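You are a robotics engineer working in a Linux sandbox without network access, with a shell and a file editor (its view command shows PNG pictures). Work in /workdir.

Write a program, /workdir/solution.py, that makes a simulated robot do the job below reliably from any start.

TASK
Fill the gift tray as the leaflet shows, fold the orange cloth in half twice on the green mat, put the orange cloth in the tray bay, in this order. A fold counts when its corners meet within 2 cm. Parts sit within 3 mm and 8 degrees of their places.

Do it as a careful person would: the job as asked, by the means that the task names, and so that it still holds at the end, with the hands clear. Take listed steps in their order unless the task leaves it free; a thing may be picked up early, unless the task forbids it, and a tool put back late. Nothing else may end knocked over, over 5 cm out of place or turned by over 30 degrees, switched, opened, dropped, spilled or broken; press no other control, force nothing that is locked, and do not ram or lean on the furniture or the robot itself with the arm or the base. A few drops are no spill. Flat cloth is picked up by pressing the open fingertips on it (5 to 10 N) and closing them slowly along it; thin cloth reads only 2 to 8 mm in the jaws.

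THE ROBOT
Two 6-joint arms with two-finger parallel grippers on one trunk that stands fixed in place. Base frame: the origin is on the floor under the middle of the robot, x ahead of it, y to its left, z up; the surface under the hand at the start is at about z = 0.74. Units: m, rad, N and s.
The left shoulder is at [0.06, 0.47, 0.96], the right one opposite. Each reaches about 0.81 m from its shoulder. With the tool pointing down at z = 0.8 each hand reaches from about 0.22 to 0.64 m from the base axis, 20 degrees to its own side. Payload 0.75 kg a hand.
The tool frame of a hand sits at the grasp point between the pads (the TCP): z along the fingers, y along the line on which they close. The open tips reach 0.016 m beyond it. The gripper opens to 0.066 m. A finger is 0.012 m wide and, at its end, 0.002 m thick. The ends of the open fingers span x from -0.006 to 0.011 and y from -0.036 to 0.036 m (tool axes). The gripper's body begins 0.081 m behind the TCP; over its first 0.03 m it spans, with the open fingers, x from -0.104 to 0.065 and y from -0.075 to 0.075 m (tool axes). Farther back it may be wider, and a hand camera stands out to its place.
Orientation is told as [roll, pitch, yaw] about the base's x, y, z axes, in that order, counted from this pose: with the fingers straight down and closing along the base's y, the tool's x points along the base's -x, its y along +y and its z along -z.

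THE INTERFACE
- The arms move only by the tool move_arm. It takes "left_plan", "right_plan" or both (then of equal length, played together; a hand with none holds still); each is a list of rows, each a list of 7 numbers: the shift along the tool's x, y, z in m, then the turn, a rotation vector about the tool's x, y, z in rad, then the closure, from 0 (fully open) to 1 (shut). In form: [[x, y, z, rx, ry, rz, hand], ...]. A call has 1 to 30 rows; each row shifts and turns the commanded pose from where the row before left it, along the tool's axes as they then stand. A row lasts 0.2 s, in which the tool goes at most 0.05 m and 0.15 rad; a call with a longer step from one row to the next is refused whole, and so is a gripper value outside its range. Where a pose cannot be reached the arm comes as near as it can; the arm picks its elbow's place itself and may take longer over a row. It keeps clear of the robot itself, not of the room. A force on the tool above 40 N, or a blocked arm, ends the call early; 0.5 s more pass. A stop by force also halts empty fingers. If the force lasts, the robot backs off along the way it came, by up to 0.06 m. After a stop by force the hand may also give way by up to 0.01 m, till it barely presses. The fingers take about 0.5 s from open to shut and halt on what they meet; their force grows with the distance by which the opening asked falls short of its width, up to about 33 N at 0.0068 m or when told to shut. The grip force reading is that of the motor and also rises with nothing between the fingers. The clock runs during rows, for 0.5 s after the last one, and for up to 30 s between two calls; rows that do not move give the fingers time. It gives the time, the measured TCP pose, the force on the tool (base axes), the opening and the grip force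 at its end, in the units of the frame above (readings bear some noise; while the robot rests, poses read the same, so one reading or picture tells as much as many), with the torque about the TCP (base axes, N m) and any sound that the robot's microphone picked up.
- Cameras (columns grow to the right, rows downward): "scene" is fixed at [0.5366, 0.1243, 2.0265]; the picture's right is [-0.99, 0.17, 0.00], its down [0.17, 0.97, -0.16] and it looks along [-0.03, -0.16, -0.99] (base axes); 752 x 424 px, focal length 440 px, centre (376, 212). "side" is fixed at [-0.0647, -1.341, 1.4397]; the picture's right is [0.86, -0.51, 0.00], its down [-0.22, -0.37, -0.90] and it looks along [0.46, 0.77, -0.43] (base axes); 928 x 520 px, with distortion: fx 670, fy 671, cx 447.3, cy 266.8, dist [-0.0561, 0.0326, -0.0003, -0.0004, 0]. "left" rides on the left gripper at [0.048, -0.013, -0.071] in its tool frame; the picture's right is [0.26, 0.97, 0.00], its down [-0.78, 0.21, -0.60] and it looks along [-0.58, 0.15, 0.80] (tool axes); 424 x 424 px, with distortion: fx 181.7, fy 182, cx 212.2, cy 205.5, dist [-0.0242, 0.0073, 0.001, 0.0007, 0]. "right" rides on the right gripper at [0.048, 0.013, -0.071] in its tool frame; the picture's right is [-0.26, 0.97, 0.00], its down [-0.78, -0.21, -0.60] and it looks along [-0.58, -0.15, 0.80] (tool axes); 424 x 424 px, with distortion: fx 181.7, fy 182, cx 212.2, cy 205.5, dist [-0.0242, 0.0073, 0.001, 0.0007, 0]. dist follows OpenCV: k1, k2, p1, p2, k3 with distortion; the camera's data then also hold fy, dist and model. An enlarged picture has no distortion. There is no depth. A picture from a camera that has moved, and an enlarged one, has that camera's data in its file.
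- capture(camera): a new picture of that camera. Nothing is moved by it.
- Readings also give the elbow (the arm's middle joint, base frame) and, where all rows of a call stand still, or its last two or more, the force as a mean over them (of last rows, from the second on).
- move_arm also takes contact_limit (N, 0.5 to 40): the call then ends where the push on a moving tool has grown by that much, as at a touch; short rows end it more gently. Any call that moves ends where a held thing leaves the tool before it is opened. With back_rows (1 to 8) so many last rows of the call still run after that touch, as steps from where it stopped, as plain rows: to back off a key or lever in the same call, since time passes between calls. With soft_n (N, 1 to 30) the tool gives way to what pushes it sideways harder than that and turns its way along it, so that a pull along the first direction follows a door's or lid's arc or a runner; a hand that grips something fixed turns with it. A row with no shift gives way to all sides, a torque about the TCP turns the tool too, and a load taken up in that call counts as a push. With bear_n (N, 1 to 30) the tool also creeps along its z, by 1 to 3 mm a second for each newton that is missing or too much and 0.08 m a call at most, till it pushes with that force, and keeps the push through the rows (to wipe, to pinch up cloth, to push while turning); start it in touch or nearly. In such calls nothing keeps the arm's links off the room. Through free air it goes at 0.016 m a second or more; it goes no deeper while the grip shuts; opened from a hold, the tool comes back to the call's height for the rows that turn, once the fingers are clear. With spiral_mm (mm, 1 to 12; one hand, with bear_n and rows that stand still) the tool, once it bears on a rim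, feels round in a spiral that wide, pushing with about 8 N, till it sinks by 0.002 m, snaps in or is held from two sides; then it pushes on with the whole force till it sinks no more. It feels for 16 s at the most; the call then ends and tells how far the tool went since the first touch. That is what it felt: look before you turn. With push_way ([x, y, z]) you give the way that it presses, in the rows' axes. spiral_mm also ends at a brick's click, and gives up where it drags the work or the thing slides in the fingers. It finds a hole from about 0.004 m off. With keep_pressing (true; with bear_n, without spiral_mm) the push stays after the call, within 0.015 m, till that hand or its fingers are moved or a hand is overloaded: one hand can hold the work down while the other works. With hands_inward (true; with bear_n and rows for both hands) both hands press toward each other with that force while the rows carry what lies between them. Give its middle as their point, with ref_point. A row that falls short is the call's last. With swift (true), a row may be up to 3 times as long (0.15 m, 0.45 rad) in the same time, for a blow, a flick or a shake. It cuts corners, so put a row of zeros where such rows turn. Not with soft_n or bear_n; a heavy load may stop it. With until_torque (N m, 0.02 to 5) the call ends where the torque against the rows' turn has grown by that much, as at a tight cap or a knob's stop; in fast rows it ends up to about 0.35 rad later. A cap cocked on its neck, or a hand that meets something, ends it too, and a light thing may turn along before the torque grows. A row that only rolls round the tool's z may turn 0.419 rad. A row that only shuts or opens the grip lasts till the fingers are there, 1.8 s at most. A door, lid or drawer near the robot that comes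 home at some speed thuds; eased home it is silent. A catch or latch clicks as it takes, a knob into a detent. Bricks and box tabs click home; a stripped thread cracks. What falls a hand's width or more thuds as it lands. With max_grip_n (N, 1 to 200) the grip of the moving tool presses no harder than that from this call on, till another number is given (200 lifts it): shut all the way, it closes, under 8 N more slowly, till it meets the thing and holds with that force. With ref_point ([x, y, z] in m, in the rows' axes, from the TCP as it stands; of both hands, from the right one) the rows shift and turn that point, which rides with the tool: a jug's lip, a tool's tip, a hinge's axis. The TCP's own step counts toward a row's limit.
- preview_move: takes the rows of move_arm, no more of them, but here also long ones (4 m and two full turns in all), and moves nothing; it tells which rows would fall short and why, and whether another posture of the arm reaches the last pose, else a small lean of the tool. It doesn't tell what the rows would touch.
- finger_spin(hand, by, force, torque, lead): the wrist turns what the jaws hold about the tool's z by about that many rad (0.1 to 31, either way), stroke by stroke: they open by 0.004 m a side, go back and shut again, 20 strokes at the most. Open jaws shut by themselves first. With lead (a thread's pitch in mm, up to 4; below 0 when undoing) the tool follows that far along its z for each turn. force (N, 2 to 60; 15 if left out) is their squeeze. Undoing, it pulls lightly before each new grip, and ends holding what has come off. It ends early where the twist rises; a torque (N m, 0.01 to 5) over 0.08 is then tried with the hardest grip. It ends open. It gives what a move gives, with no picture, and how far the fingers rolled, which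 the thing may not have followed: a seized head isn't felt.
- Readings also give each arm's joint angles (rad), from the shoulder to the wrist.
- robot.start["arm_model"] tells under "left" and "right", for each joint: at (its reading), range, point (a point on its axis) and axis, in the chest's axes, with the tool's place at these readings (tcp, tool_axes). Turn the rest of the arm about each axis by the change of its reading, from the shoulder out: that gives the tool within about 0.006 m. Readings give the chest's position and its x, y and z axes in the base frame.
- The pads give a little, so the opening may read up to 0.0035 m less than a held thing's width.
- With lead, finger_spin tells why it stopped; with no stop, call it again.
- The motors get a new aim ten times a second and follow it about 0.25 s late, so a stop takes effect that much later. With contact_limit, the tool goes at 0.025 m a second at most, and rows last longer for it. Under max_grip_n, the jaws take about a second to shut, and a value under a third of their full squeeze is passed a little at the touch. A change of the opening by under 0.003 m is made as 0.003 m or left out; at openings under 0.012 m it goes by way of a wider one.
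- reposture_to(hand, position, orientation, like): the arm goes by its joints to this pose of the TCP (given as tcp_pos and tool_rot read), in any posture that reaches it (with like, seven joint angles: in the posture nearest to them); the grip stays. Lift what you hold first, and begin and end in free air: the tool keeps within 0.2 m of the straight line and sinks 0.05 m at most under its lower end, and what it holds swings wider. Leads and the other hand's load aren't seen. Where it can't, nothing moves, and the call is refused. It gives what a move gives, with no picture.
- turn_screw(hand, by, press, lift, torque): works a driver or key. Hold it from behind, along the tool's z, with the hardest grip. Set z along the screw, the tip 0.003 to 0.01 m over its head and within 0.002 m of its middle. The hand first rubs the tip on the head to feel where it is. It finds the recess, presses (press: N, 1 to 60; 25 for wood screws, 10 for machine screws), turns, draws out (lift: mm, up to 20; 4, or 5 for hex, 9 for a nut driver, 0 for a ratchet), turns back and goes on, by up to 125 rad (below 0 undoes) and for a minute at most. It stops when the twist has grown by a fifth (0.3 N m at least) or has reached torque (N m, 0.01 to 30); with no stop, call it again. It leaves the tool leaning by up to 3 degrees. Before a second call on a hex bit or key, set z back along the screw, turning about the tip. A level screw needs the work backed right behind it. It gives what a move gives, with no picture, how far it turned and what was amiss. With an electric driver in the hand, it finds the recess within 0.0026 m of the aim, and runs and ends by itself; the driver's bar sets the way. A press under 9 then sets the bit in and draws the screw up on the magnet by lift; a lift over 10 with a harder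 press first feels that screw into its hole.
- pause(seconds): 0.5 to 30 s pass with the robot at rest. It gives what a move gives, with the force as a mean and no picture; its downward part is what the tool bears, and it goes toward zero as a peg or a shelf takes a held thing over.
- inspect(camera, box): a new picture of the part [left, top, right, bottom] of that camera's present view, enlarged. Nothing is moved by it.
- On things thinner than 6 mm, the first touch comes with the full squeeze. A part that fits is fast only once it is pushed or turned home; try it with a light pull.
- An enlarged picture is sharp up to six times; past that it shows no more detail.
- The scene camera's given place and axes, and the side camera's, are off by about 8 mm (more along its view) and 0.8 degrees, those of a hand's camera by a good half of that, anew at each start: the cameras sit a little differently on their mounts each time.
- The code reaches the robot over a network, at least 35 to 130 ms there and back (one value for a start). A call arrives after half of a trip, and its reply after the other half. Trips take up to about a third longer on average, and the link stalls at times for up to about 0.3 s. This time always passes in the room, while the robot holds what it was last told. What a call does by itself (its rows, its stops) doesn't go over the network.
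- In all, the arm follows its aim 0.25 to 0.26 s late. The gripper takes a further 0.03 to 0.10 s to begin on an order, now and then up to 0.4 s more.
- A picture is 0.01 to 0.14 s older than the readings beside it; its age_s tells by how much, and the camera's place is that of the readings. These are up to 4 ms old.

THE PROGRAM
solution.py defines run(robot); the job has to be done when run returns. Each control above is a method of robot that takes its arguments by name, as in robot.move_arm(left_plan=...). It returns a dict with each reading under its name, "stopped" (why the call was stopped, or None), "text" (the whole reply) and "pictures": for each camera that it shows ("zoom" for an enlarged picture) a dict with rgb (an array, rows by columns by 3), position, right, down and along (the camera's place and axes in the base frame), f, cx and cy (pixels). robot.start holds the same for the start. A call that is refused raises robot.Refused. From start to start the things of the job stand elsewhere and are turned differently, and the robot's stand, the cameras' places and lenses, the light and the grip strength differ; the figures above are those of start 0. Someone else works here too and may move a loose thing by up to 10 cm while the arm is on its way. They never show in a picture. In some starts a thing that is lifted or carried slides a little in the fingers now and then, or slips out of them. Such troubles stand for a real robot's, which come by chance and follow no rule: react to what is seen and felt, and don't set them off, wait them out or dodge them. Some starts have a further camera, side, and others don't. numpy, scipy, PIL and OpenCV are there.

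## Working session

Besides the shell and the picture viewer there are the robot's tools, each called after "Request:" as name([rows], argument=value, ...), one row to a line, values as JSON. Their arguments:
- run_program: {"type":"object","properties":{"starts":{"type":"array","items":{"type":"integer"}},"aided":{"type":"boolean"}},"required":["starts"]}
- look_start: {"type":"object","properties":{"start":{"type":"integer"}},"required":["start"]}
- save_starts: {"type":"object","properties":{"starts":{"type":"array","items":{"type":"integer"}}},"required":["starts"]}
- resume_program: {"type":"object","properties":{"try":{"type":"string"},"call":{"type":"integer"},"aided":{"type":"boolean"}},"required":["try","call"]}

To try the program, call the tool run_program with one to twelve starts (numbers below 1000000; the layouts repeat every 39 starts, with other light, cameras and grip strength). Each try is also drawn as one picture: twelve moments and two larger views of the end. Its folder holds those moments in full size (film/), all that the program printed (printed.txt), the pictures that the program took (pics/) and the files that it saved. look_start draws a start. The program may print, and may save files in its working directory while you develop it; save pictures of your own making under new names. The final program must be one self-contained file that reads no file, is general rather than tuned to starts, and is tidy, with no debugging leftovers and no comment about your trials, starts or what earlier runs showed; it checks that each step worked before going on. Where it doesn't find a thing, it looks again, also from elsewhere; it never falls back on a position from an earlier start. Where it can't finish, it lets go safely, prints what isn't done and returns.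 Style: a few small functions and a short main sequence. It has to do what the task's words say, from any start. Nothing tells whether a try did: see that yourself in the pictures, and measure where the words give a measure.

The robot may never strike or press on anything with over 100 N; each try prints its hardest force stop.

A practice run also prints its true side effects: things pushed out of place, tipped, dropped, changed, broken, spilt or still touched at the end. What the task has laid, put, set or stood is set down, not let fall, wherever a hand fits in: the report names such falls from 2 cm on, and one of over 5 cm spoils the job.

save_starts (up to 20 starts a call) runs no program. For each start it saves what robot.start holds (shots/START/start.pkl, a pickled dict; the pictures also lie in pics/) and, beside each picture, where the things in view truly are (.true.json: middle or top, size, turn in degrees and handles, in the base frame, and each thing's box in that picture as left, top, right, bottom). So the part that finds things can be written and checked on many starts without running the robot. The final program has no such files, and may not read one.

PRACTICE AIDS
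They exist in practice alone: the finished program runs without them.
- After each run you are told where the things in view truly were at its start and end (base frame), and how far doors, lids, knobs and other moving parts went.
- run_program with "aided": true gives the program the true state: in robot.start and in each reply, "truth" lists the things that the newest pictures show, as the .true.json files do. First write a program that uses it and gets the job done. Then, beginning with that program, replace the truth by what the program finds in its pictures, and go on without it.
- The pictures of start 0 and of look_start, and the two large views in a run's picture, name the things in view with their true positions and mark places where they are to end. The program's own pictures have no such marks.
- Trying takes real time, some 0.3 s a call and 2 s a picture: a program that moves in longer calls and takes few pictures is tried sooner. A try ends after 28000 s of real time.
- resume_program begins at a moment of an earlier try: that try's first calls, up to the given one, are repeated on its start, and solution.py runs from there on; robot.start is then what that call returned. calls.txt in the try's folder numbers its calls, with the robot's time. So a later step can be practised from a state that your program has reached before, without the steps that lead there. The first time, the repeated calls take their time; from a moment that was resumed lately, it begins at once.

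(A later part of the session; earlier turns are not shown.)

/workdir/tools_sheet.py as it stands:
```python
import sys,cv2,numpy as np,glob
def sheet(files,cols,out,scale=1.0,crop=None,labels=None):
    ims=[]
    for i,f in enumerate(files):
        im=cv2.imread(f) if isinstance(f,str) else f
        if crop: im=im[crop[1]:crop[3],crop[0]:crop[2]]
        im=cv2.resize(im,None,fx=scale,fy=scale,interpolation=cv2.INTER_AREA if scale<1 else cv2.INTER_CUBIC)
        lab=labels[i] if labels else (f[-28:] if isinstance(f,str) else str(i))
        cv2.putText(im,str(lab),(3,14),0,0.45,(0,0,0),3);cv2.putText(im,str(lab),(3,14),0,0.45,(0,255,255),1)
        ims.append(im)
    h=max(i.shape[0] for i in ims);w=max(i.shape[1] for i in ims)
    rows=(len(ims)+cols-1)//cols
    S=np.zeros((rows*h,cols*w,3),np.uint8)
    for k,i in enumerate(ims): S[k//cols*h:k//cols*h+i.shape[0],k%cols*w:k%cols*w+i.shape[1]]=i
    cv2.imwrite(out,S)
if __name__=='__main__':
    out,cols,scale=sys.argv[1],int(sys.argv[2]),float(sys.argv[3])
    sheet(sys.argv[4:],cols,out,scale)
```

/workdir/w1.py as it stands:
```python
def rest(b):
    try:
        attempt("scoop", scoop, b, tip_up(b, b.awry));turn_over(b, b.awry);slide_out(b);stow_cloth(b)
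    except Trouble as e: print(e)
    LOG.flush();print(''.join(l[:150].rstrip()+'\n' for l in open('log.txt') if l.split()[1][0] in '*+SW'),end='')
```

```bash
cd /workdir; cat mk.sh rs.sh; cat src/e_parts.py; cat src/dbg.py; cat src/w1.py; diff old/f_cloth_153.py src/f_cloth.py | head -80
```

```text
#!/bin/bash
# usage: [CP=runs/NNN_startS/cp_N.pkl] ./mk.sh files...   (debug build)
cat src/[a-y]_*.py dbg.py "$@" > solution.py
[ -n "$CP" ] && python3 -c "import zlib,base64;print('CP=',repr(base64.b64encode(zlib.compress(open('$CP','rb').read()))))" >> solution.py
python3 -m py_compile solution.py
#!/bin/bash
# usage: ./rs.sh runs/NNN_startS/cp_N.pkl 'python statements' [extra files]
printf 'def run(robot):\n    b=begin(robot);l,r=b.arms\n    %s\n' "$2" > xr.py
CP=$1 ./mk.sh "${@:3}" xr.py


# ---------------------------------------------------------------- picking and placing

# How far above each part's foot the fingertips take it, and its width there.
GRIPS = {"stand": (0.019, 0.026), "blue jar": (0.020, 0.036), "green jar": (0.020, 0.036), "bell": (0.056, 0.0134),
         "candlestick": (0.031, 0.026), "candle": (0.025, 0.020), "stick": (0.018, 0.012)}
PLATFORM_X = 0.176
IN_HAND = np.array([0.0015, 0.0007, 0.0015, 1 * DEG, 2 * DEG])
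IN_PLACE = np.array([0.001, 0.001, 0.001, 1 * DEG, 1 * DEG])
ORDER = ["stand", "blue jar", "candlestick", "green jar", "bell", "stick", "candle"]


def hand_points(opening):
    """Points on the fingers, the gripper's body and the camera, in the tool's frame."""
    levels = [-0.081, -0.045, -0.028, -0.015, 0.017]
    points = [(x, side * (opening / 2 + y), z) for z in np.linspace(-0.081, 0.017, 15) for side in (-1, 1)
              for x in np.linspace(np.interp(z, levels, [-0.026, -0.023, -0.017, -0.0125, -0.004]),
                                   np.interp(z, levels, [0.026, 0.025, 0.019, 0.015, 0.01]), 3)
              for y in np.linspace(0, np.interp(z, levels, [0.042, 0.042, 0.031, 0.015, 0.002]), 3)]
    points += [(x, y, -0.081) for x in np.linspace(-0.104, 0.065, 11) for y in np.linspace(-0.075, 0.075, 10)]
    points += [(-0.13, y, z) for y in (-0.04, 0, 0.04) for z in (-0.11, -0.16)]
    points += [(x, y, -0.06) for x in (0.035, 0.055, 0.07) for y in (-0.035, 0, 0.035)]
    return np.array(points)


def clearance(bench, points, spared=()):
    """How far the points are from the robot's platform, the leaflet, the tray and the parts."""
    x, y, height = (points - UP * TABLE).T
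    gaps = [x - PLATFORM_X + 0.01, (np.interp(y, *bench.leaflet) + 0.5 * height - x) * 0.9 - 0.005]
    if bench.tray not in spared:
        gaps.append(np.maximum(bench.beyond_tray(points), (height - RIM) * 2))
    for part in bench.known():
        if part not in spared:
            way = points - bench.where(part)[:3, 3]
            widest = np.maximum.accumulate(part.radii[::-1])[::-1]
            out = np.hypot(way[:, 0], way[:, 1]) - np.interp(way[:, 2], part.heights, widest)
            gaps.append(np.where(way[:, 2] > part.height, np.hypot(np.maximum(out, 0), way[:, 2] - part.height), out))
    return np.min(gaps)


def ease(bench, T, opening, spared):
    """How well the right hand can work at this pose: room round it, less what strains the arm. Under 0 is bad."""
    arm = bench.right
    q = arm.solve(T, arm.comfortable(T))
    strain = max(arm.stretch(shifted(T, UP * 0.04)) - 0.57, 0) + max(25 * DEG - q[4], 0) * 0.05
    strain += max(abs(q[5]) - 155 * DEG, 0) * 0.05 + np.linalg.norm((arm.forward(q)[0] - T)[:3, 3])
    return min(clearance(bench, carry(T, hand_points(opening)), spared), 0.014) - strain * 0.7


def home_of(bench, part):
    """What the part goes into, its seat there, and how deep the hole is."""
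    if part.name in WELLS:
        return bench.tray, pose((WELL_X, WELLS[part.name][0], WELL_FLOOR)), RIM - WELL_FLOOR
    name, height = SOCKETS[part.name]
    return bench.parts[name], pose(UP * height), bench.parts[name].height - height


def placing_yaw(bench, part, tilt):
    """The best way to face when setting the part in its place, and its merit."""
    holder, seat, _ = home_of(bench, part)
    (height, width), foot = GRIPS[part.name], (bench.where(holder) @ seat)[:3, 3]
    inward = -np.sign(foot[1] - bench.belief["tray"][1])
    merits = {yaw: ease(bench, tip_pose(foot + UP * height, yaw, tilt), width + 0.01, (part, holder))
              + 0.001 * inward * np.sin(yaw) for yaw in np.arange(-105, 106, 15) * DEG}
    return max(merits.items(), key=lambda item: item[1])


def plan_grasp(bench, part):
    """The yaw and tilt with the most room for the fingers, both at the part and at its place."""
    height, width = GRIPS[part.name]
    point, merits = bench.where(part)[:3, 3] + UP * height, {}
    for tilt in np.array([0, -10, 10, 18, 26, 34]) * DEG:
        later, there = placing_yaw(bench, part, tilt)
        for yaw in np.arange(-120, 151, 15) * DEG:
            here = ease(bench, tip_pose(point, yaw, tilt), width + 0.016, (part,))
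            merits[yaw, tilt] = min(here, there) + 0.3 * (here + there) - 0.006 * abs(tilt) - 0.0004 * abs(yaw - later)
    ranked = sorted(merits, key=merits.get, reverse=True)
    return next((grasp for grasp in ranked[:25] if wrist_stays_bent(bench, part, *grasp)), ranked[0])


def wrist_stays_bent(bench, part, yaw, tilt):
    """Tells whether the wrist keeps away from its straight, singular posture while it carries the part."""
    arm, (holder, seat, _) = bench.right, home_of(bench, part)
    lift = UP * (GRIPS[part.name][0] + 0.07)
    start = tip_pose(bench.where(part)[:3, 3] + lift, yaw, tilt)
    goal = tip_pose((bench.where(holder) @ seat)[:3, 3] + lift, placing_yaw(bench, part, tilt)[0], tilt)
    return all(arm.solve(T, arm.comfortable(T))[4] > 18 * DEG for T in [start, *between(start, goal, 0.05)])


def travel(bench, goal, part=None, closure=None):
    """Takes the right hand up, across and down to goal. A held part goes no higher than it needs to."""
    arm, start = bench.right, bench.right.true()
    points = hand_points(JAWS if part is None else arm.opening)
    if part is not None:
        points = np.vstack([points, carry(inv(start) @ bench.where(part), circle(part.radius, 0, 12))])
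    for level in TABLE + np.arange(0.11 if part is None else 0.04, 0.2, 0.01):
        a, b = (shifted(T, UP * max(level - (T @ TIP)[2, 3], 0)) for T in (start, goal))
        if min(clearance(bench, carry(T, points), (part,)) for T in between(a, b, 0.015)[1:] or [b]) > 0.014:
            break
    return arm.follow(between(start, a, 0.02) + between(a, b, 0.04) + between(b, goal, 0.02), closure)


def all_is_well(bench, part):
    """Looks through the right hand's camera. Tells whether the part, the tray and what is loose are as believed."""
    amiss = bench.sight(bench.right)
    if part in amiss and part.carrier is bench.right.fingers and holds(bench.right, part):
        bench.belief.loosen(part.name, IN_HAND * (2, 1, 4, 1, 5))
        amiss = bench.sight(bench.right)
    neighbours = {body for body in amiss if body is not bench.tray and body.carrier is None} - bench.doubted
    bench.doubted |= neighbours
    return not (neighbours or part in amiss or bench.tray in amiss)


def holds(arm, part):
    return 0.008 < arm.opening < 2 * part.radius + 0.002


def home_in(bench, part, goal, within, tries=4):
    """Looks and corrects till the fingertips are over the pose that goal() gives."""
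    for left in range(tries, -1, -1):
        if not all_is_well(bench, part):
            return False
        miss = np.linalg.norm((bench.right.tip() - (goal() @ TIP)[:3, 3])[:2])
        if not left or miss < within:
            return miss < 0.005
        bench.right.come_down(goal())


def pick(bench, part):
    """Takes the part from the table. Tells whether it is in the fingers."""
    arm, (height, width) = bench.right, GRIPS[part.name]
    yaw, tilt = plan_grasp(bench, part)

    def above(level):
        return tip_pose(bench.where(part)[:3, 3] + UP * level, yaw, tilt)

    if arm.q[4] < 0:
        bench.park(arm)
    travel(bench, above(part.height + 0.05), closure=1 - (width + 0.016) / JAWS)
    if not all_is_well(bench, part):
        return False
    arm.go(above(part.height + 0.005), step=0.015)
    if not home_in(bench, part, lambda: above(part.height + 0.005), 0.002):
        return False
    arm.go(above(height), step=0.008)
    if not home_in(bench, part, lambda: above(height), 0.0016, 3):
        return False
    work_jaws([arm], width - 0.004, 5)
    work_jaws([arm], 0, 2)
    if abs(arm.opening - width) > 0.0045:
        work_jaws([arm], width + 0.016)
        return False
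    seat = inv(arm.true()) @ pose(bench.where(part)[:3, 3], UP * yaw)
    seat[1, 3] = 0
    part.put(bench.belief, arm.fingers, seat, IN_HAND)
    return True


def misplacement(bench, part):
    """How far the part's foot is beside its place, how far above it, and by how much the part leans."""
    holder, seat, _ = home_of(bench, part)
    T = inv(bench.where(holder) @ seat) @ bench.where(part)
    return np.hypot(*T[:2, 3]), T[2, 3], np.hypot(*T[:2, 2])


def lower(bench, part, above):
    """Lowers the part in short steps for as long as it follows. Tells whether it stands on the bottom."""
    before = np.inf
    while True:
        bench.belief.loosen(part.name, IN_HAND / 2)
        seen = all_is_well(bench, part)
        beside, height, lean = misplacement(bench, part)
        log("down", part.name, np.round([beside / MM, height / MM, lean / DEG], 1), true_off(bench, part))  #D
        if not seen or beside > 0.0028 or lean > 6 * DEG:
            return False
        if height < 0.002 or height > before - 0.001:
            return height < 0.004
        before = height
        bench.right.follow([above(max(height - step, -0.001)) for step in (0.003, 0.006, 0.006)])


def place(bench, part):
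    """Sets the held part into its place. Tells whether it was let go there."""
    arm, (holder, seat, depth) = bench.right, home_of(bench, part)
    yaw, _ = placing_yaw(bench, part, stance(arm.true())[4])

    def above(level):
        foot = (bench.where(holder) @ seat)[:3, 3] + UP * level
        return pose(foot, UP * yaw) @ inv(bench.where(part)) @ arm.true()

    travel(bench, above(depth + 0.025), part)
    for _ in range(6):
        bench.belief.loosen(part.name, IN_HAND)
        if not (holds(arm, part) and all_is_well(bench, part)):
            return False
        arm.come_down(above(depth + 0.005))
        if not (home_in(bench, part, lambda: above(depth + 0.005), 0.0012) and holds(arm, part)):
            return False
        log("over", part.name, np.round(np.array(misplacement(bench, part)) / (MM, MM, DEG), 1), true_off(bench, part))  #D
        arm.come_down(above(depth - 0.003))
        if lower(bench, part, above):
            work_jaws([arm], GRIPS[part.name][1] + 0.011, 4)
            part.put(bench.belief, holder, seat, IN_PLACE)
            arm.go(shifted(arm.true(), UP * (part.height - GRIPS[part.name][0] + 0.02)), step=0.01)
            return True
        log("miss*", part.name)  #D
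        arm.go(shifted(arm.true(), UP * (depth + 0.02 - misplacement(bench, part)[1])), step=0.01)
    return False


def set_part(bench, part):
    """Gets one part into its place, looking afresh whenever something is not as believed."""
    arm = bench.right
    for tries in range(7):
        if part.seat is not None and (part.carrier is arm.fingers or pick(bench, part)) and place(bench, part):
            if part not in bench.sight(arm):
                return
        log("again", part.name, arm.opening)  #D
        if part.carrier is not arm.fingers or not holds(arm, part):
            part.carrier = None
        bench.park(arm)
        bench.survey(0.25 if tries > 1 and part.seat is None else 0)
    raise Trouble(f"the {part.name} is not in its place")


def fill_tray(bench):
    y = bench.belief["tray"][1]
    for lookout in (tool_pose((0.32, y, 0.93), 0, 10 * DEG), tool_pose((0.38, y + 0.17, 0.9), 60 * DEG)):
        bench.right.go(lookout, step=0.045)
        bench.sight(bench.right)
    for name in ORDER:
        cp(bench, name)  #D
        set_part(bench, bench.parts[name])
    bench.park(bench.right)
    cp(bench, 'filled')  #D
40,54c40,42
< def tip_from_above(bench, arm):
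<     """Where the overhead camera shows the ends of the shut fingers, which lie on the cloth."""
<     tip, way = arm.tip(), unit(arm.true()[:3, 2] * (1, 1, 0))
<     _, chart = bench.from_above(tip[:2] - 0.03, tip[:2] + 0.03, 0.0005, tip[2])
<     red, green = chart.rgb[..., 0], chart.rgb[..., 1]
<     points = chart.largest((red < 95) & (green < 1.2 * red + 4) & ~is_vivid(chart.rgb), 0.003)
<     end = points[points @ way > (points @ way).max(initial=0) - 0.004]
<     seen = end.mean(0) + 0.002 * way if len(end) else tip
<     log('+ tip seen', mm(seen - tip))  #D
<     return seen if np.linalg.norm(seen - tip) < 0.015 else tip
< 
< 
< def outmost(bench, arm, guess, way):
<     """The cloth's corner that points this way, as the hand's camera shows it on the level of guess, or None."""
<     chart = Chart(arm.look(), arm.pose(bench.belief), guess - 0.07, guess + 0.07, 0.001, guess[2])
---
> def sharpen(bench, arm, corner, way, rays):
>     """Adds the hand camera's ray to the cloth's corner that points this way. Gives the point nearest to all rays."""
>     chart = Chart(arm.look(), arm.pose(bench.belief), corner - 0.07, corner + 0.07, 0.001, corner[2])
57,65c45,49
<         corner = points[np.argmax(points @ way)]
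<         if chart.seen[np.linalg.norm(chart.points - corner, axis=-1) < 0.005].all() and abs(corner - guess).max() < 0.06:
<             return corner
< 
< 
< def meeting(rays, guess):
<     """The point nearest to the rays, each an eye and a point that it sees."""
<     across = [np.eye(3) - np.outer(unit(point - eye), unit(point - eye)) for eye, point in rays]
<     return np.linalg.solve(sum(across) + 0.01 * np.eye(3), sum(A @ p for A, (_, p) in zip(across, rays)) + 0.01 * guess)
---
>         point = points[np.argmax(points @ way)]
>         if chart.seen[np.linalg.norm(chart.points - point, axis=-1) < 0.005].all() and abs(point - corner).max() < 0.06:
>             rays.append((point, np.eye(3) - np.outer(*[unit(point - chart.eye)] * 2)))
>     terms = [*rays, (corner, 0.01 * np.eye(3))]
>     return np.linalg.solve(sum(across for _, across in terms), sum(across @ point for point, across in terms))
193,194c177,178
<     together({bench.right: leaning((0.45, -0.04, TABLE + 0.05), 100, 10, -20) @ awry},
<              {bench.right: leaning((0.45, -0.06, TABLE + 0.09), 100, 11, -27) @ awry}, step=0.012)
---
>     together(*[{bench.right: leaning((0.45, y, TABLE + height), *angles) @ awry} for y, height, *angles in
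>                ((-0.04, 0.045, 118, 13, -20), (-0.055, 0.07, 125, 15, -25), (-0.06, 0.09, 125, 16, -27))], step=0.012)
197c181
<     return bench.right.tip() + (-0.1, -0.055, -0.062)
---
>     return bench.right.tip() + (-0.105, -0.045, -0.055)
211,214c195
<         point = outmost(bench, arm, corner, (-1, -1, 0))
<         if point is not None:
<             rays.append((arm.pose(bench.belief)[:3, 3], point))
<             corner = meeting(rays, corner)
---
>         corner = sharpen(bench, arm, corner, (-1, -1, 0), rays)
217c198
<     inside, low = np.array([0.017, 0.008, 0]), UP * max(-0.018, TABLE + 0.006 - corner[2])
---
>     inside, low = np.array([0.017, 0.008, 0]), UP * max(-0.021, TABLE + 0.006 - corner[2])
222c203
<     ear(bench, 'shut'); side([corner + (.02, 0, 0)], .05)  #D
---
>     ear(bench, 'shut')  #D
228c209
< def flap(corner, heading, grip, angle):
---
> def flap(corner, heading, angle):
232c213
<     flat = leaning((grip[0], grip[1] + 0.006 - CLOTH, 0), 90, 90 - 46 * np.cos(angle * DEG))
---
>     flat = leaning((0.007, 0.022 - CLOTH, 0), 90, 90 - 46 * np.cos(angle * DEG))
243,256c224,233
<     held = corner_from_above(bench, left.tip() + (-0.01, -0.01, 0.005), (-0.6, -1, 0))
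<     corner = corner_from_above(bench, np.r_[held[:2] + (0, 0.32), TABLE], (-1, 1, 0), 0.09)
<     heading = np.arctan2(*(corner - held)[1::-1]) - 90 * DEG
<     grip = carry(pose(rotvec=-UP * heading), tip_from_above(bench, left) - held)
<     C = corners(); log('+ alone grip', mm(grip), 'hd %.1f' % (heading / DEG), 'K', mm(held - C[2] - UP * TABLE), mm(C[1] - C[2]), 'J', mm((corner - C[3])[:2]), mm(C[0] - C[3]), 'len %.3f' % np.linalg.norm(corner - held))  #D
<     left.follow(between(left.true(), flap(corner, heading, grip, 20), 0.01)
<                 + [flap(corner, heading, grip, angle) for angle in range(23, 96, 3)])
<     again = corner_from_above(bench, corner, (-1, 1, 0))
<     corner = again if np.linalg.norm(again - corner) < 0.02 else corner
<     C = corners(); log('+ J', mm((again - C[3])[:2]), mm(C[0] - C[3]), mm(C[3]))  #Dcat: src/dbg.py: No such file or directory
cat: src/w1.py: No such file or directory
```

```bash
cd /workdir; cat src/w3.py; cat sp.py; cat sm.py; ls runs | tail -5; ls runs/157_start26/ runs/157_start26/pics | head -50; nproc
```

```text
import sys
from tools_sheet import *
run=sys.argv[1];h=int(sys.argv[2]);cols=int(sys.argv[3]);pat=sys.argv[4];sel=sys.argv[5] if len(sys.argv)>5 else ':'
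if run=='-': run=sorted(glob.glob('runs/*'))[-1][5:8]
fs=[]
for d in sorted(glob.glob(f'runs/{run}*')):
    z=sorted(f for p in pat.split('+') for f in glob.glob(d+f'/pics/*{p}.png')+glob.glob(d+f'/{p}*.png'))
    fs+=[z[i] for i in eval(sel) if -len(z)<=i<len(z)] if ',' in sel else eval('z[%s]'%sel)
ims=[]
for f in fs:
    i=cv2.imread(f);k=min(h/i.shape[0],1.45*h/i.shape[1]);ims.append(cv2.resize(i,None,fx=k,fy=k,interpolation=cv2.INTER_AREA))
sheet(ims,cols,'tmp/a.png',1,labels=[f[14:].replace('/pics','').replace('.png','') for f in fs]);print(len(fs))
import sys,glob,re
run=sys.argv[1];keys=sys.argv[2].split(',') if len(sys.argv)>2 else ['FOLD1','tri','FOLD2','BAY','odd']
if run=='-': run=sorted(glob.glob('runs/*'))[-1][5:8]
D=sorted(glob.glob(f'runs/{run}_*'),key=lambda d:int(d.split('start')[1]))
for k in keys:
    for d in D:
        s=d.split('start')[1]
        for l in open(d+'/log.txt'):
            l=l.rstrip()
            if k=='odd':
                if any(w in l for w in('STOP','again','miss*','no pinch')): print(s,l[:130])
            elif k=='cp':
                if 'checkpoint fi' in l or 'checkpoint fo' in l: print(s,l.replace('checkpoint ',''),end='; ')
            elif re.search(r'[*+] '+k+r'\b',l): print(s,re.sub(r' w \[.*','',re.sub(r'^\d+ [*+] ','',l))[:150])
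158_start26
159_start26
160_start26
161_start26
162_start26
runs/157_start26/:
calls.txt
cp_121.pkl
cp_145.pkl
cp_176.pkl
cp_198.pkl
cp_236.pkl
cp_32.pkl
cp_57.pkl
cp_7.pkl
cp_96.pkl
film
film.png
fit005.jpg
fit007.jpg
fit009.jpg
fit011.jpg
fit013.jpg
fit017.jpg
fit019.jpg
fit021.jpg
fit023.jpg
fit025.jpg
fit027.jpg
fit029.jpg
fit032.jpg
fit034.jpg
fit036.jpg
fit038.jpg
fit040.jpg
fit044.jpg
fit046.jpg
fit048.jpg
fit050.jpg
fit052.jpg
fit054.jpg
fit057.jpg
fit060.jpg
fit065.jpg
fit067.jpg
fit069.jpg
fit071.jpg
fit073.jpg
fit077.jpg
fit079.jpg
fit081.jpg
fit083.jpg
fit085.jpg
fit087.jpg
fit089.jpg
2cat: src/w3.py: No such file or directory
```

```bash
cd /workdir; cat dbg.py; echo ------; cat w1.py; echo ------; cat w3.py
```

```text
import pickle,time
np.set_printoptions(suppress=True,linewidth=200)
NAMES={'incense stand':'stand','blue powder jar':'blue jar','brass bell':'bell','green powder jar':'green jar','brass candlestick':'candlestick','white candle':'candle','stubby incense stick':'stick'}
def draw(view,fit,scale=1):
    im=cv2.resize(view.rgb[:,:,::-1],None,fx=scale,fy=scale,interpolation=cv2.INTER_CUBIC)
    ok=getattr(fit,'on_edge',np.zeros(len(fit.outline.pixels),bool))
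    for u,o in zip(fit.outline.pixels,ok): cv2.circle(im,tuple(((u*scale-.5)*16).astype(int)),12,(255,255,0) if o else (255,0,255),-1,cv2.LINE_AA,4)
    return im
class Counted:
    def __init__(s,robot,start=None,n=0): s._r=robot;s.start=start or robot.start;s.n=n;s.Refused=robot.Refused;s.truth={t['name']:t for t in robot.start.get('truth',[])}
    def __getattr__(s,k):
        if k.startswith('__'): raise AttributeError(k)
        f=getattr(s._r,k)
        def g(**kw):
            s.n+=1;r=f(**kw);s.truth.update({t['name']:t for t in r.get('truth',[])})
            if r.get('stopped'): log('STOP',r['stopped'][:70],mm(r['left_tcp_pos']),mm(r['right_tcp_pos']))
            if k=='move_arm' and not r.get('stopped') and any(w in r['text'] for w in('short','could not','reach')): log('STOP? ',' | '.join(l for l in r['text'].split('\n') if any(w in l for w in('short','could not','reach')))[:330])
            return r
        return g
    def __getstate__(s): return dict(n=s.n)
    def __setstate__(s,d): s.__dict__.update(d)
LOG=open('log.txt','w');ROBOT=None
def log(*a): print(ROBOT.n,*a,file=LOG,flush=True)
def nm(b): return 'h%d'%b.index if hasattr(b,'index') else getattr(b,'name',None) or (b.keys[0] if b.keys else 'fing')
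_sight=Bench.sight
def sight(s,arm,*a,**k):
    before=arm.true();out=_sight(s,arm,*a,**k);v,F=s.last;d=six(inv(before)@arm.true());s.last=None
    cv2.imwrite('fit%03d.jpg'%ROBOT.n,draw(v,F,1.5))
    log('sight',arm.side[0],' '.join('%s%.1f(%d)'%(nm(b)[:7],F.support[b],F.counts[b]) for b in F.support if F.counts[b]),'d',(d[:3]*1e3).round(1),(d[3:]/DEG).round(1),'tip',(arm.tip()*1e3).round(1),'AMISS '+str([nm(b) for b in out]) if out else '')
    return out
Bench.sight=sight
def cp(bench,tag=''):
    """state for a resumed try"""
    import copy
    first=bench.overhead.first;slim=copy.copy(first);slim.rgb=slim.smooth=None;bench.overhead.first=slim
    reps=[a.__dict__.pop('reply',None) for a in bench.arms]
    import io
    class P(pickle.Pickler):
        def persistent_id(s,o): return o.__name__ if isinstance(o,type) and o.__name__ in globals() and globals()[o.__name__] is o and o.__module__==Bench.__module__ else None
        def reducer_override(s,o):
            if type(o).__module__==Bench.__module__ and not isinstance(o,type):
                return (type(o).__new__ if False else __import__('copyreg')._reconstructor,(type(o),dict if isinstance(o,dict) else object,{} if isinstance(o,dict) else None),dict(n=o.n) if isinstance(o,Counted) else o.__dict__,None,iter(o.items()) if isinstance(o,dict) else None)
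            return NotImplemented
    with open('cp_%d.pkl'%ROBOT.n,'wb') as f: P(f).dump(bench)
    bench.overhead.first=first;log('checkpoint',tag)
    for a,r in zip(bench.arms,reps): a.reply=r
def begin(robot):
    global ROBOT
    if 'CP' not in globals():
        ROBOT=Counted(robot);return Bench(ROBOT)
    import base64,zlib,io
    class U(pickle.Unpickler):
        def persistent_load(s,k): return globals()[k]
    bench=U(io.BytesIO(zlib.decompress(base64.b64decode(CP)))).load();ROBOT=bench.robot
    ROBOT.__init__(robot,n=ROBOT.n);return bench

def corners(tag='',fresh=True):
    if fresh: ROBOT.truth.update({t['name']:t for t in ROBOT._r.capture(camera='scene').get('truth',[])});ROBOT.n+=1
    return np.array(ROBOT.truth['orange cloth']['own_corners'])-UP*TABLE if 'orange cloth' in ROBOT.truth else np.zeros((4,3))
def mm(v): return '(%s)'%','.join('%d'%x for x in np.round(np.asarray(v)*1e3))
def pairs(b,tag):
    C=corners();log('*',tag,'right',mm((C[1]+C[2])/2),mm(C[1]-C[2]),'left',mm((C[0]+C[3])/2),mm(C[0]-C[3]),'w',[a.opening for a in b.arms]);return C
def four(b,tag):
    C=corners();log('*' if tag.isupper() else '+',tag,'C3',mm(C[3]),*[mm(C[i]-C[3]) for i in(0,1,2)],'max %d'%(1e3*max(np.linalg.norm(p-q) for p in C for q in C)),'open',ROBOT.truth.get('orange cloth',{}).get('lies_open'),'w',[a.opening for a in b.arms]);return C
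def side(P,r):
    global SIDE
    if 'SIDE' not in globals():
        try: SIDE=View(ROBOT.capture(camera='side')['pictures']['side'])
        except Exception: SIDE=None
    if SIDE: ROBOT.inspect(camera='side',box=[int(x) for x in box_round(SIDE,SIDE.stated,np.array(P)+r*np.array([(1,1,0),(1,-1,0),(-1,1,0),(-1,-1,0),(0,0,.7)]))])
def stars(show=True):
    LOG.flush();show and print(''.join(l[:(340 if 'STOP?' in l else 150)].rstrip()+'\n' for l in open('log.txt') if 'STOP' in l or 'again' in l or '*' in l),end='')
_rows=Arm.rows
def rows_checked(a,path,closures):
    q=a.q;low=9;far=0
    for T in path: q=a.solve(T,q);low=min(low,q[4]);far=max(far,a.stretch(T))
    if low<15*DEG or abs(q[[3,5]]).max()>165*DEG or far>REACH+.012: log('WRIST',a.side,round(low/DEG),round(far,3),np.round(q/DEG))
    return _rows(a,path,closures)
Arm.rows=rows_checked

RN={v:k for k,v in NAMES.items()}
def true_off(b,part,base=None):
    T=ROBOT.truth
    if RN[part.name] not in T: return ''
    t=T[RN[part.name]];tr=T['red-lined gift tray'];w=part.name if part.name in WELLS else SOCKETS[part.name][0]
    home=carry(pose(tr['centre'],UP*(tr['yaw']+90)*DEG),(WELL_X,WELLS[w][0],0))
    z=t['foot_top_z'][0]-TABLE-WELL_FLOOR-(0 if part.name in WELLS else SOCKETS[part.name][1])
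    return 'T%s%d'%(mm(np.r_[(np.array(t['centre'])-home)[:2],z]),t['tilt'])
def tray_state(b):
    corners();log('*','tray',*[n[:5]+true_off(b,p)[1:] for n,p in b.parts.items()])

def ear(b,tag):
    C=corners()+UP*TABLE;t=b.left.tip();log('+',tag,'tip',mm(t-UP*TABLE),'C1',mm(C[1]-t),'C2',mm(C[2]-t),'C3',mm(C[3][:2]),'C0',mm(C[0]-C[3]),[a.opening for a in b.arms])
------
def rest(b):
    try:
        attempt("scoop", scoop, b, tip_up(b, b.awry));turn_over(b, b.awry);slide_out(b);stow_cloth(b)
    except Trouble as e: print(e)
    LOG.flush();print(''.join(l[:150].rstrip()+'\n' for l in open('log.txt') if l.split()[1][0] in '*+SW'),end='')
------
def kk(b,tag):
    C=corners();log('*',tag,'R',mm(b.right.tip()-UP*TABLE),'C2',mm(C[2]),'C1-C2',mm(C[1]-C[2]),'C3',mm(C[3][:2]),mm(C[0]-C[3]),b.right.opening)
def edge(b,roll=5,along=.09,pin=.025,opening=.04,ahead=0,ways=((0,-.01,.025,5,0),(.01,-.05,.045,30,-10),(.02,-.09,.05,40,-20)),force=3):
    r=b.right;let_go(b,r);sheet=find_cloth(b);P=sheet.points(b.belief);kk(b,'0')
    u=unit(P[4]-P[2]);p=P[2]+along*u+(0,pin,0);c,s=np.cos(roll*DEG),np.sin(roll*DEG);log('* edge',mm(P[2]),mm(P[4]))
    def jaws(w,h=0): return leaning(p+(0,-w/2*c,h+w/2*s),0,ahead,roll)
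    r.go(jaws(opening,.1),1-opening/JAWS,step=.04);b.sight(r)
    r.follow(between(r.true(),jaws(opening,.015),.015)+between(jaws(opening,.015),jaws(opening,.002),.004))
    play({r:r.still([r.closure]*3)},bear_n=force)
    h=r.tip()[2]-(jaws(opening)@TIP)[2,3];log('* h',mm([h]))
    for W in np.split(np.r_[np.linspace(opening,0,11)[1:],0,0],2):
        r.follow([jaws(w,h) for w in W],1-W/JAWS,bear_n=force);side([p-(.03,0,0)],.06)
    kk(b,'shut')
    for x,y,z,ro,ah in ways:
        r.go(leaning(p+(x,y,z),0,ah,ro),step=.012);kk(b,'up');side([p+(x-.04,y,z/2)],.08)
    stars()
def trace(b,dist=.06,gap=.012,ways=((0,-.03,.022,30,-15),(0,-.08,.025,25,-25)),deep=.003,pics=True):
    r=b.right;R=r.tip()*(1,1,0)+UP*TABLE;kk(b,'0')
    def show(t): kk(b,t);pics and side([r.tip()+(-.03,0,0)],.075)
    together({r:leaning(R+(0,0,.016),45,-10,38)},{r:leaning(R+(0,0,.012),0,-15,44)},step=.01);show('twist')
    work_jaws([r],gap,2);r.go(leaning(R+(0,deep,.008),0,-10,44),step=.005);show('open')
    r.go(leaning(R+(-dist,deep,.008),0,0,44),step=.005);show('slid')
    work_jaws([r],0,3);R=r.tip()*(1,1,0)+UP*TABLE
    for x,y,z,ro,ah in ways:
        r.go(leaning(R+(x,y,z),0,ah,ro),step=.012);show('up')
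    stars()
def regrip(b,pre,back=.035,deep=.0,op=.035,ways=((0,-.015,.012,10,0),(0,-.05,.022,10,-15),(0,-.08,.025,10,-25)),pics=True):
    r=b.right;R=r.tip()*(1,1,0)+UP*TABLE;kk(b,'0');c,s=np.cos(44*DEG),np.sin(44*DEG)
    def show(t): kk(b,t);pics and side([r.tip()*(1,1,0)+(-.03,0,TABLE+.015)],.075)
    together(*[{r:leaning(R+p,*a)@b.awry} for p,*a in pre],step=.01);show('pre')
    work_jaws([r],.025,2);r.go(r.true()@pose((0,0,-.035)),step=.01)
    def low(w,y,h=.001): return leaning(R+(-back,y,h)+w/2*np.array([0,c,s]),0,0,44)
    together({r:low(op,-.06,.04)},{r:low(op,-.05)},closure=1-op/JAWS,step=.015);kk(b,'free');pics and side([R+(-.04,-.02,.015)],.075)
    r.go(low(op,deep),step=.007);show('in')
    W=np.r_[np.linspace(op,0,8)[1:],0,0];r.follow([low(w,deep,.001+.008*(1-w/op)) for w in W],1-W/JAWS);R=r.tip()*(1,1,0)+UP*TABLE
    for x,y,z,ro,ah in ways:
        r.go(leaning(R+(x,y,z),0,ah,ro),step=.012);show('up')
    stars()
def arch(b,pre,at=.06,deep=.022,op=.04,ways=((0,-.01,.015,25,0),(.025,-.04,.025,20,-15),(.04,-.06,.03,20,-25)),pics=True):
    r=b.right;R=r.tip()*(1,1,0)+UP*TABLE;kk(b,'0');c,s=np.cos(44*DEG),np.sin(44*DEG)
    def show(t): kk(b,t);pics and side([r.tip()*(1,1,0)+(-.04,0,TABLE+.015)],.085)
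    together(*[{r:leaning(R+p,*a)} for p,*a in pre],step=.01);show('pre');R=r.tip()*(1,1,0)+UP*TABLE
    work_jaws([r],.02,2);r.go(r.true()@pose((0,0,-.035)),step=.01)
    def low(p,w,y,h=.001): return leaning(p+(0,y,h)+w/2*np.array([0,c,s]),0,0,44)
    r.go(low(R+(-.04,0,0),op,-.07,.06),1-op/JAWS,step=.02);b.sight(r)
    K=sharpen(b,r,R+(-.11,-.01,0),(-1,-1,0),[]);log('* K',mm(K));K[2]=TABLE
    u=unit(R+(0,-.022,0)-K);p=K+at*u+(0,deep,0)
    r.go(low(p,op,-.045),step=.015);kk(b,'free');pics and side([p+UP*.015],.085)
    r.go(low(p,op,0),step=.007);show('in')
    W=np.r_[np.linspace(op,0,8)[1:],0,0];r.follow([low(p,w,0,.001+.012*(1-w/op)) for w in W],1-W/JAWS)
    for x,y,z,ro,ah in ways:
        r.go(leaning(p+(x,y,z),0,ah,ro),step=.012);show('up')
    stars()
```

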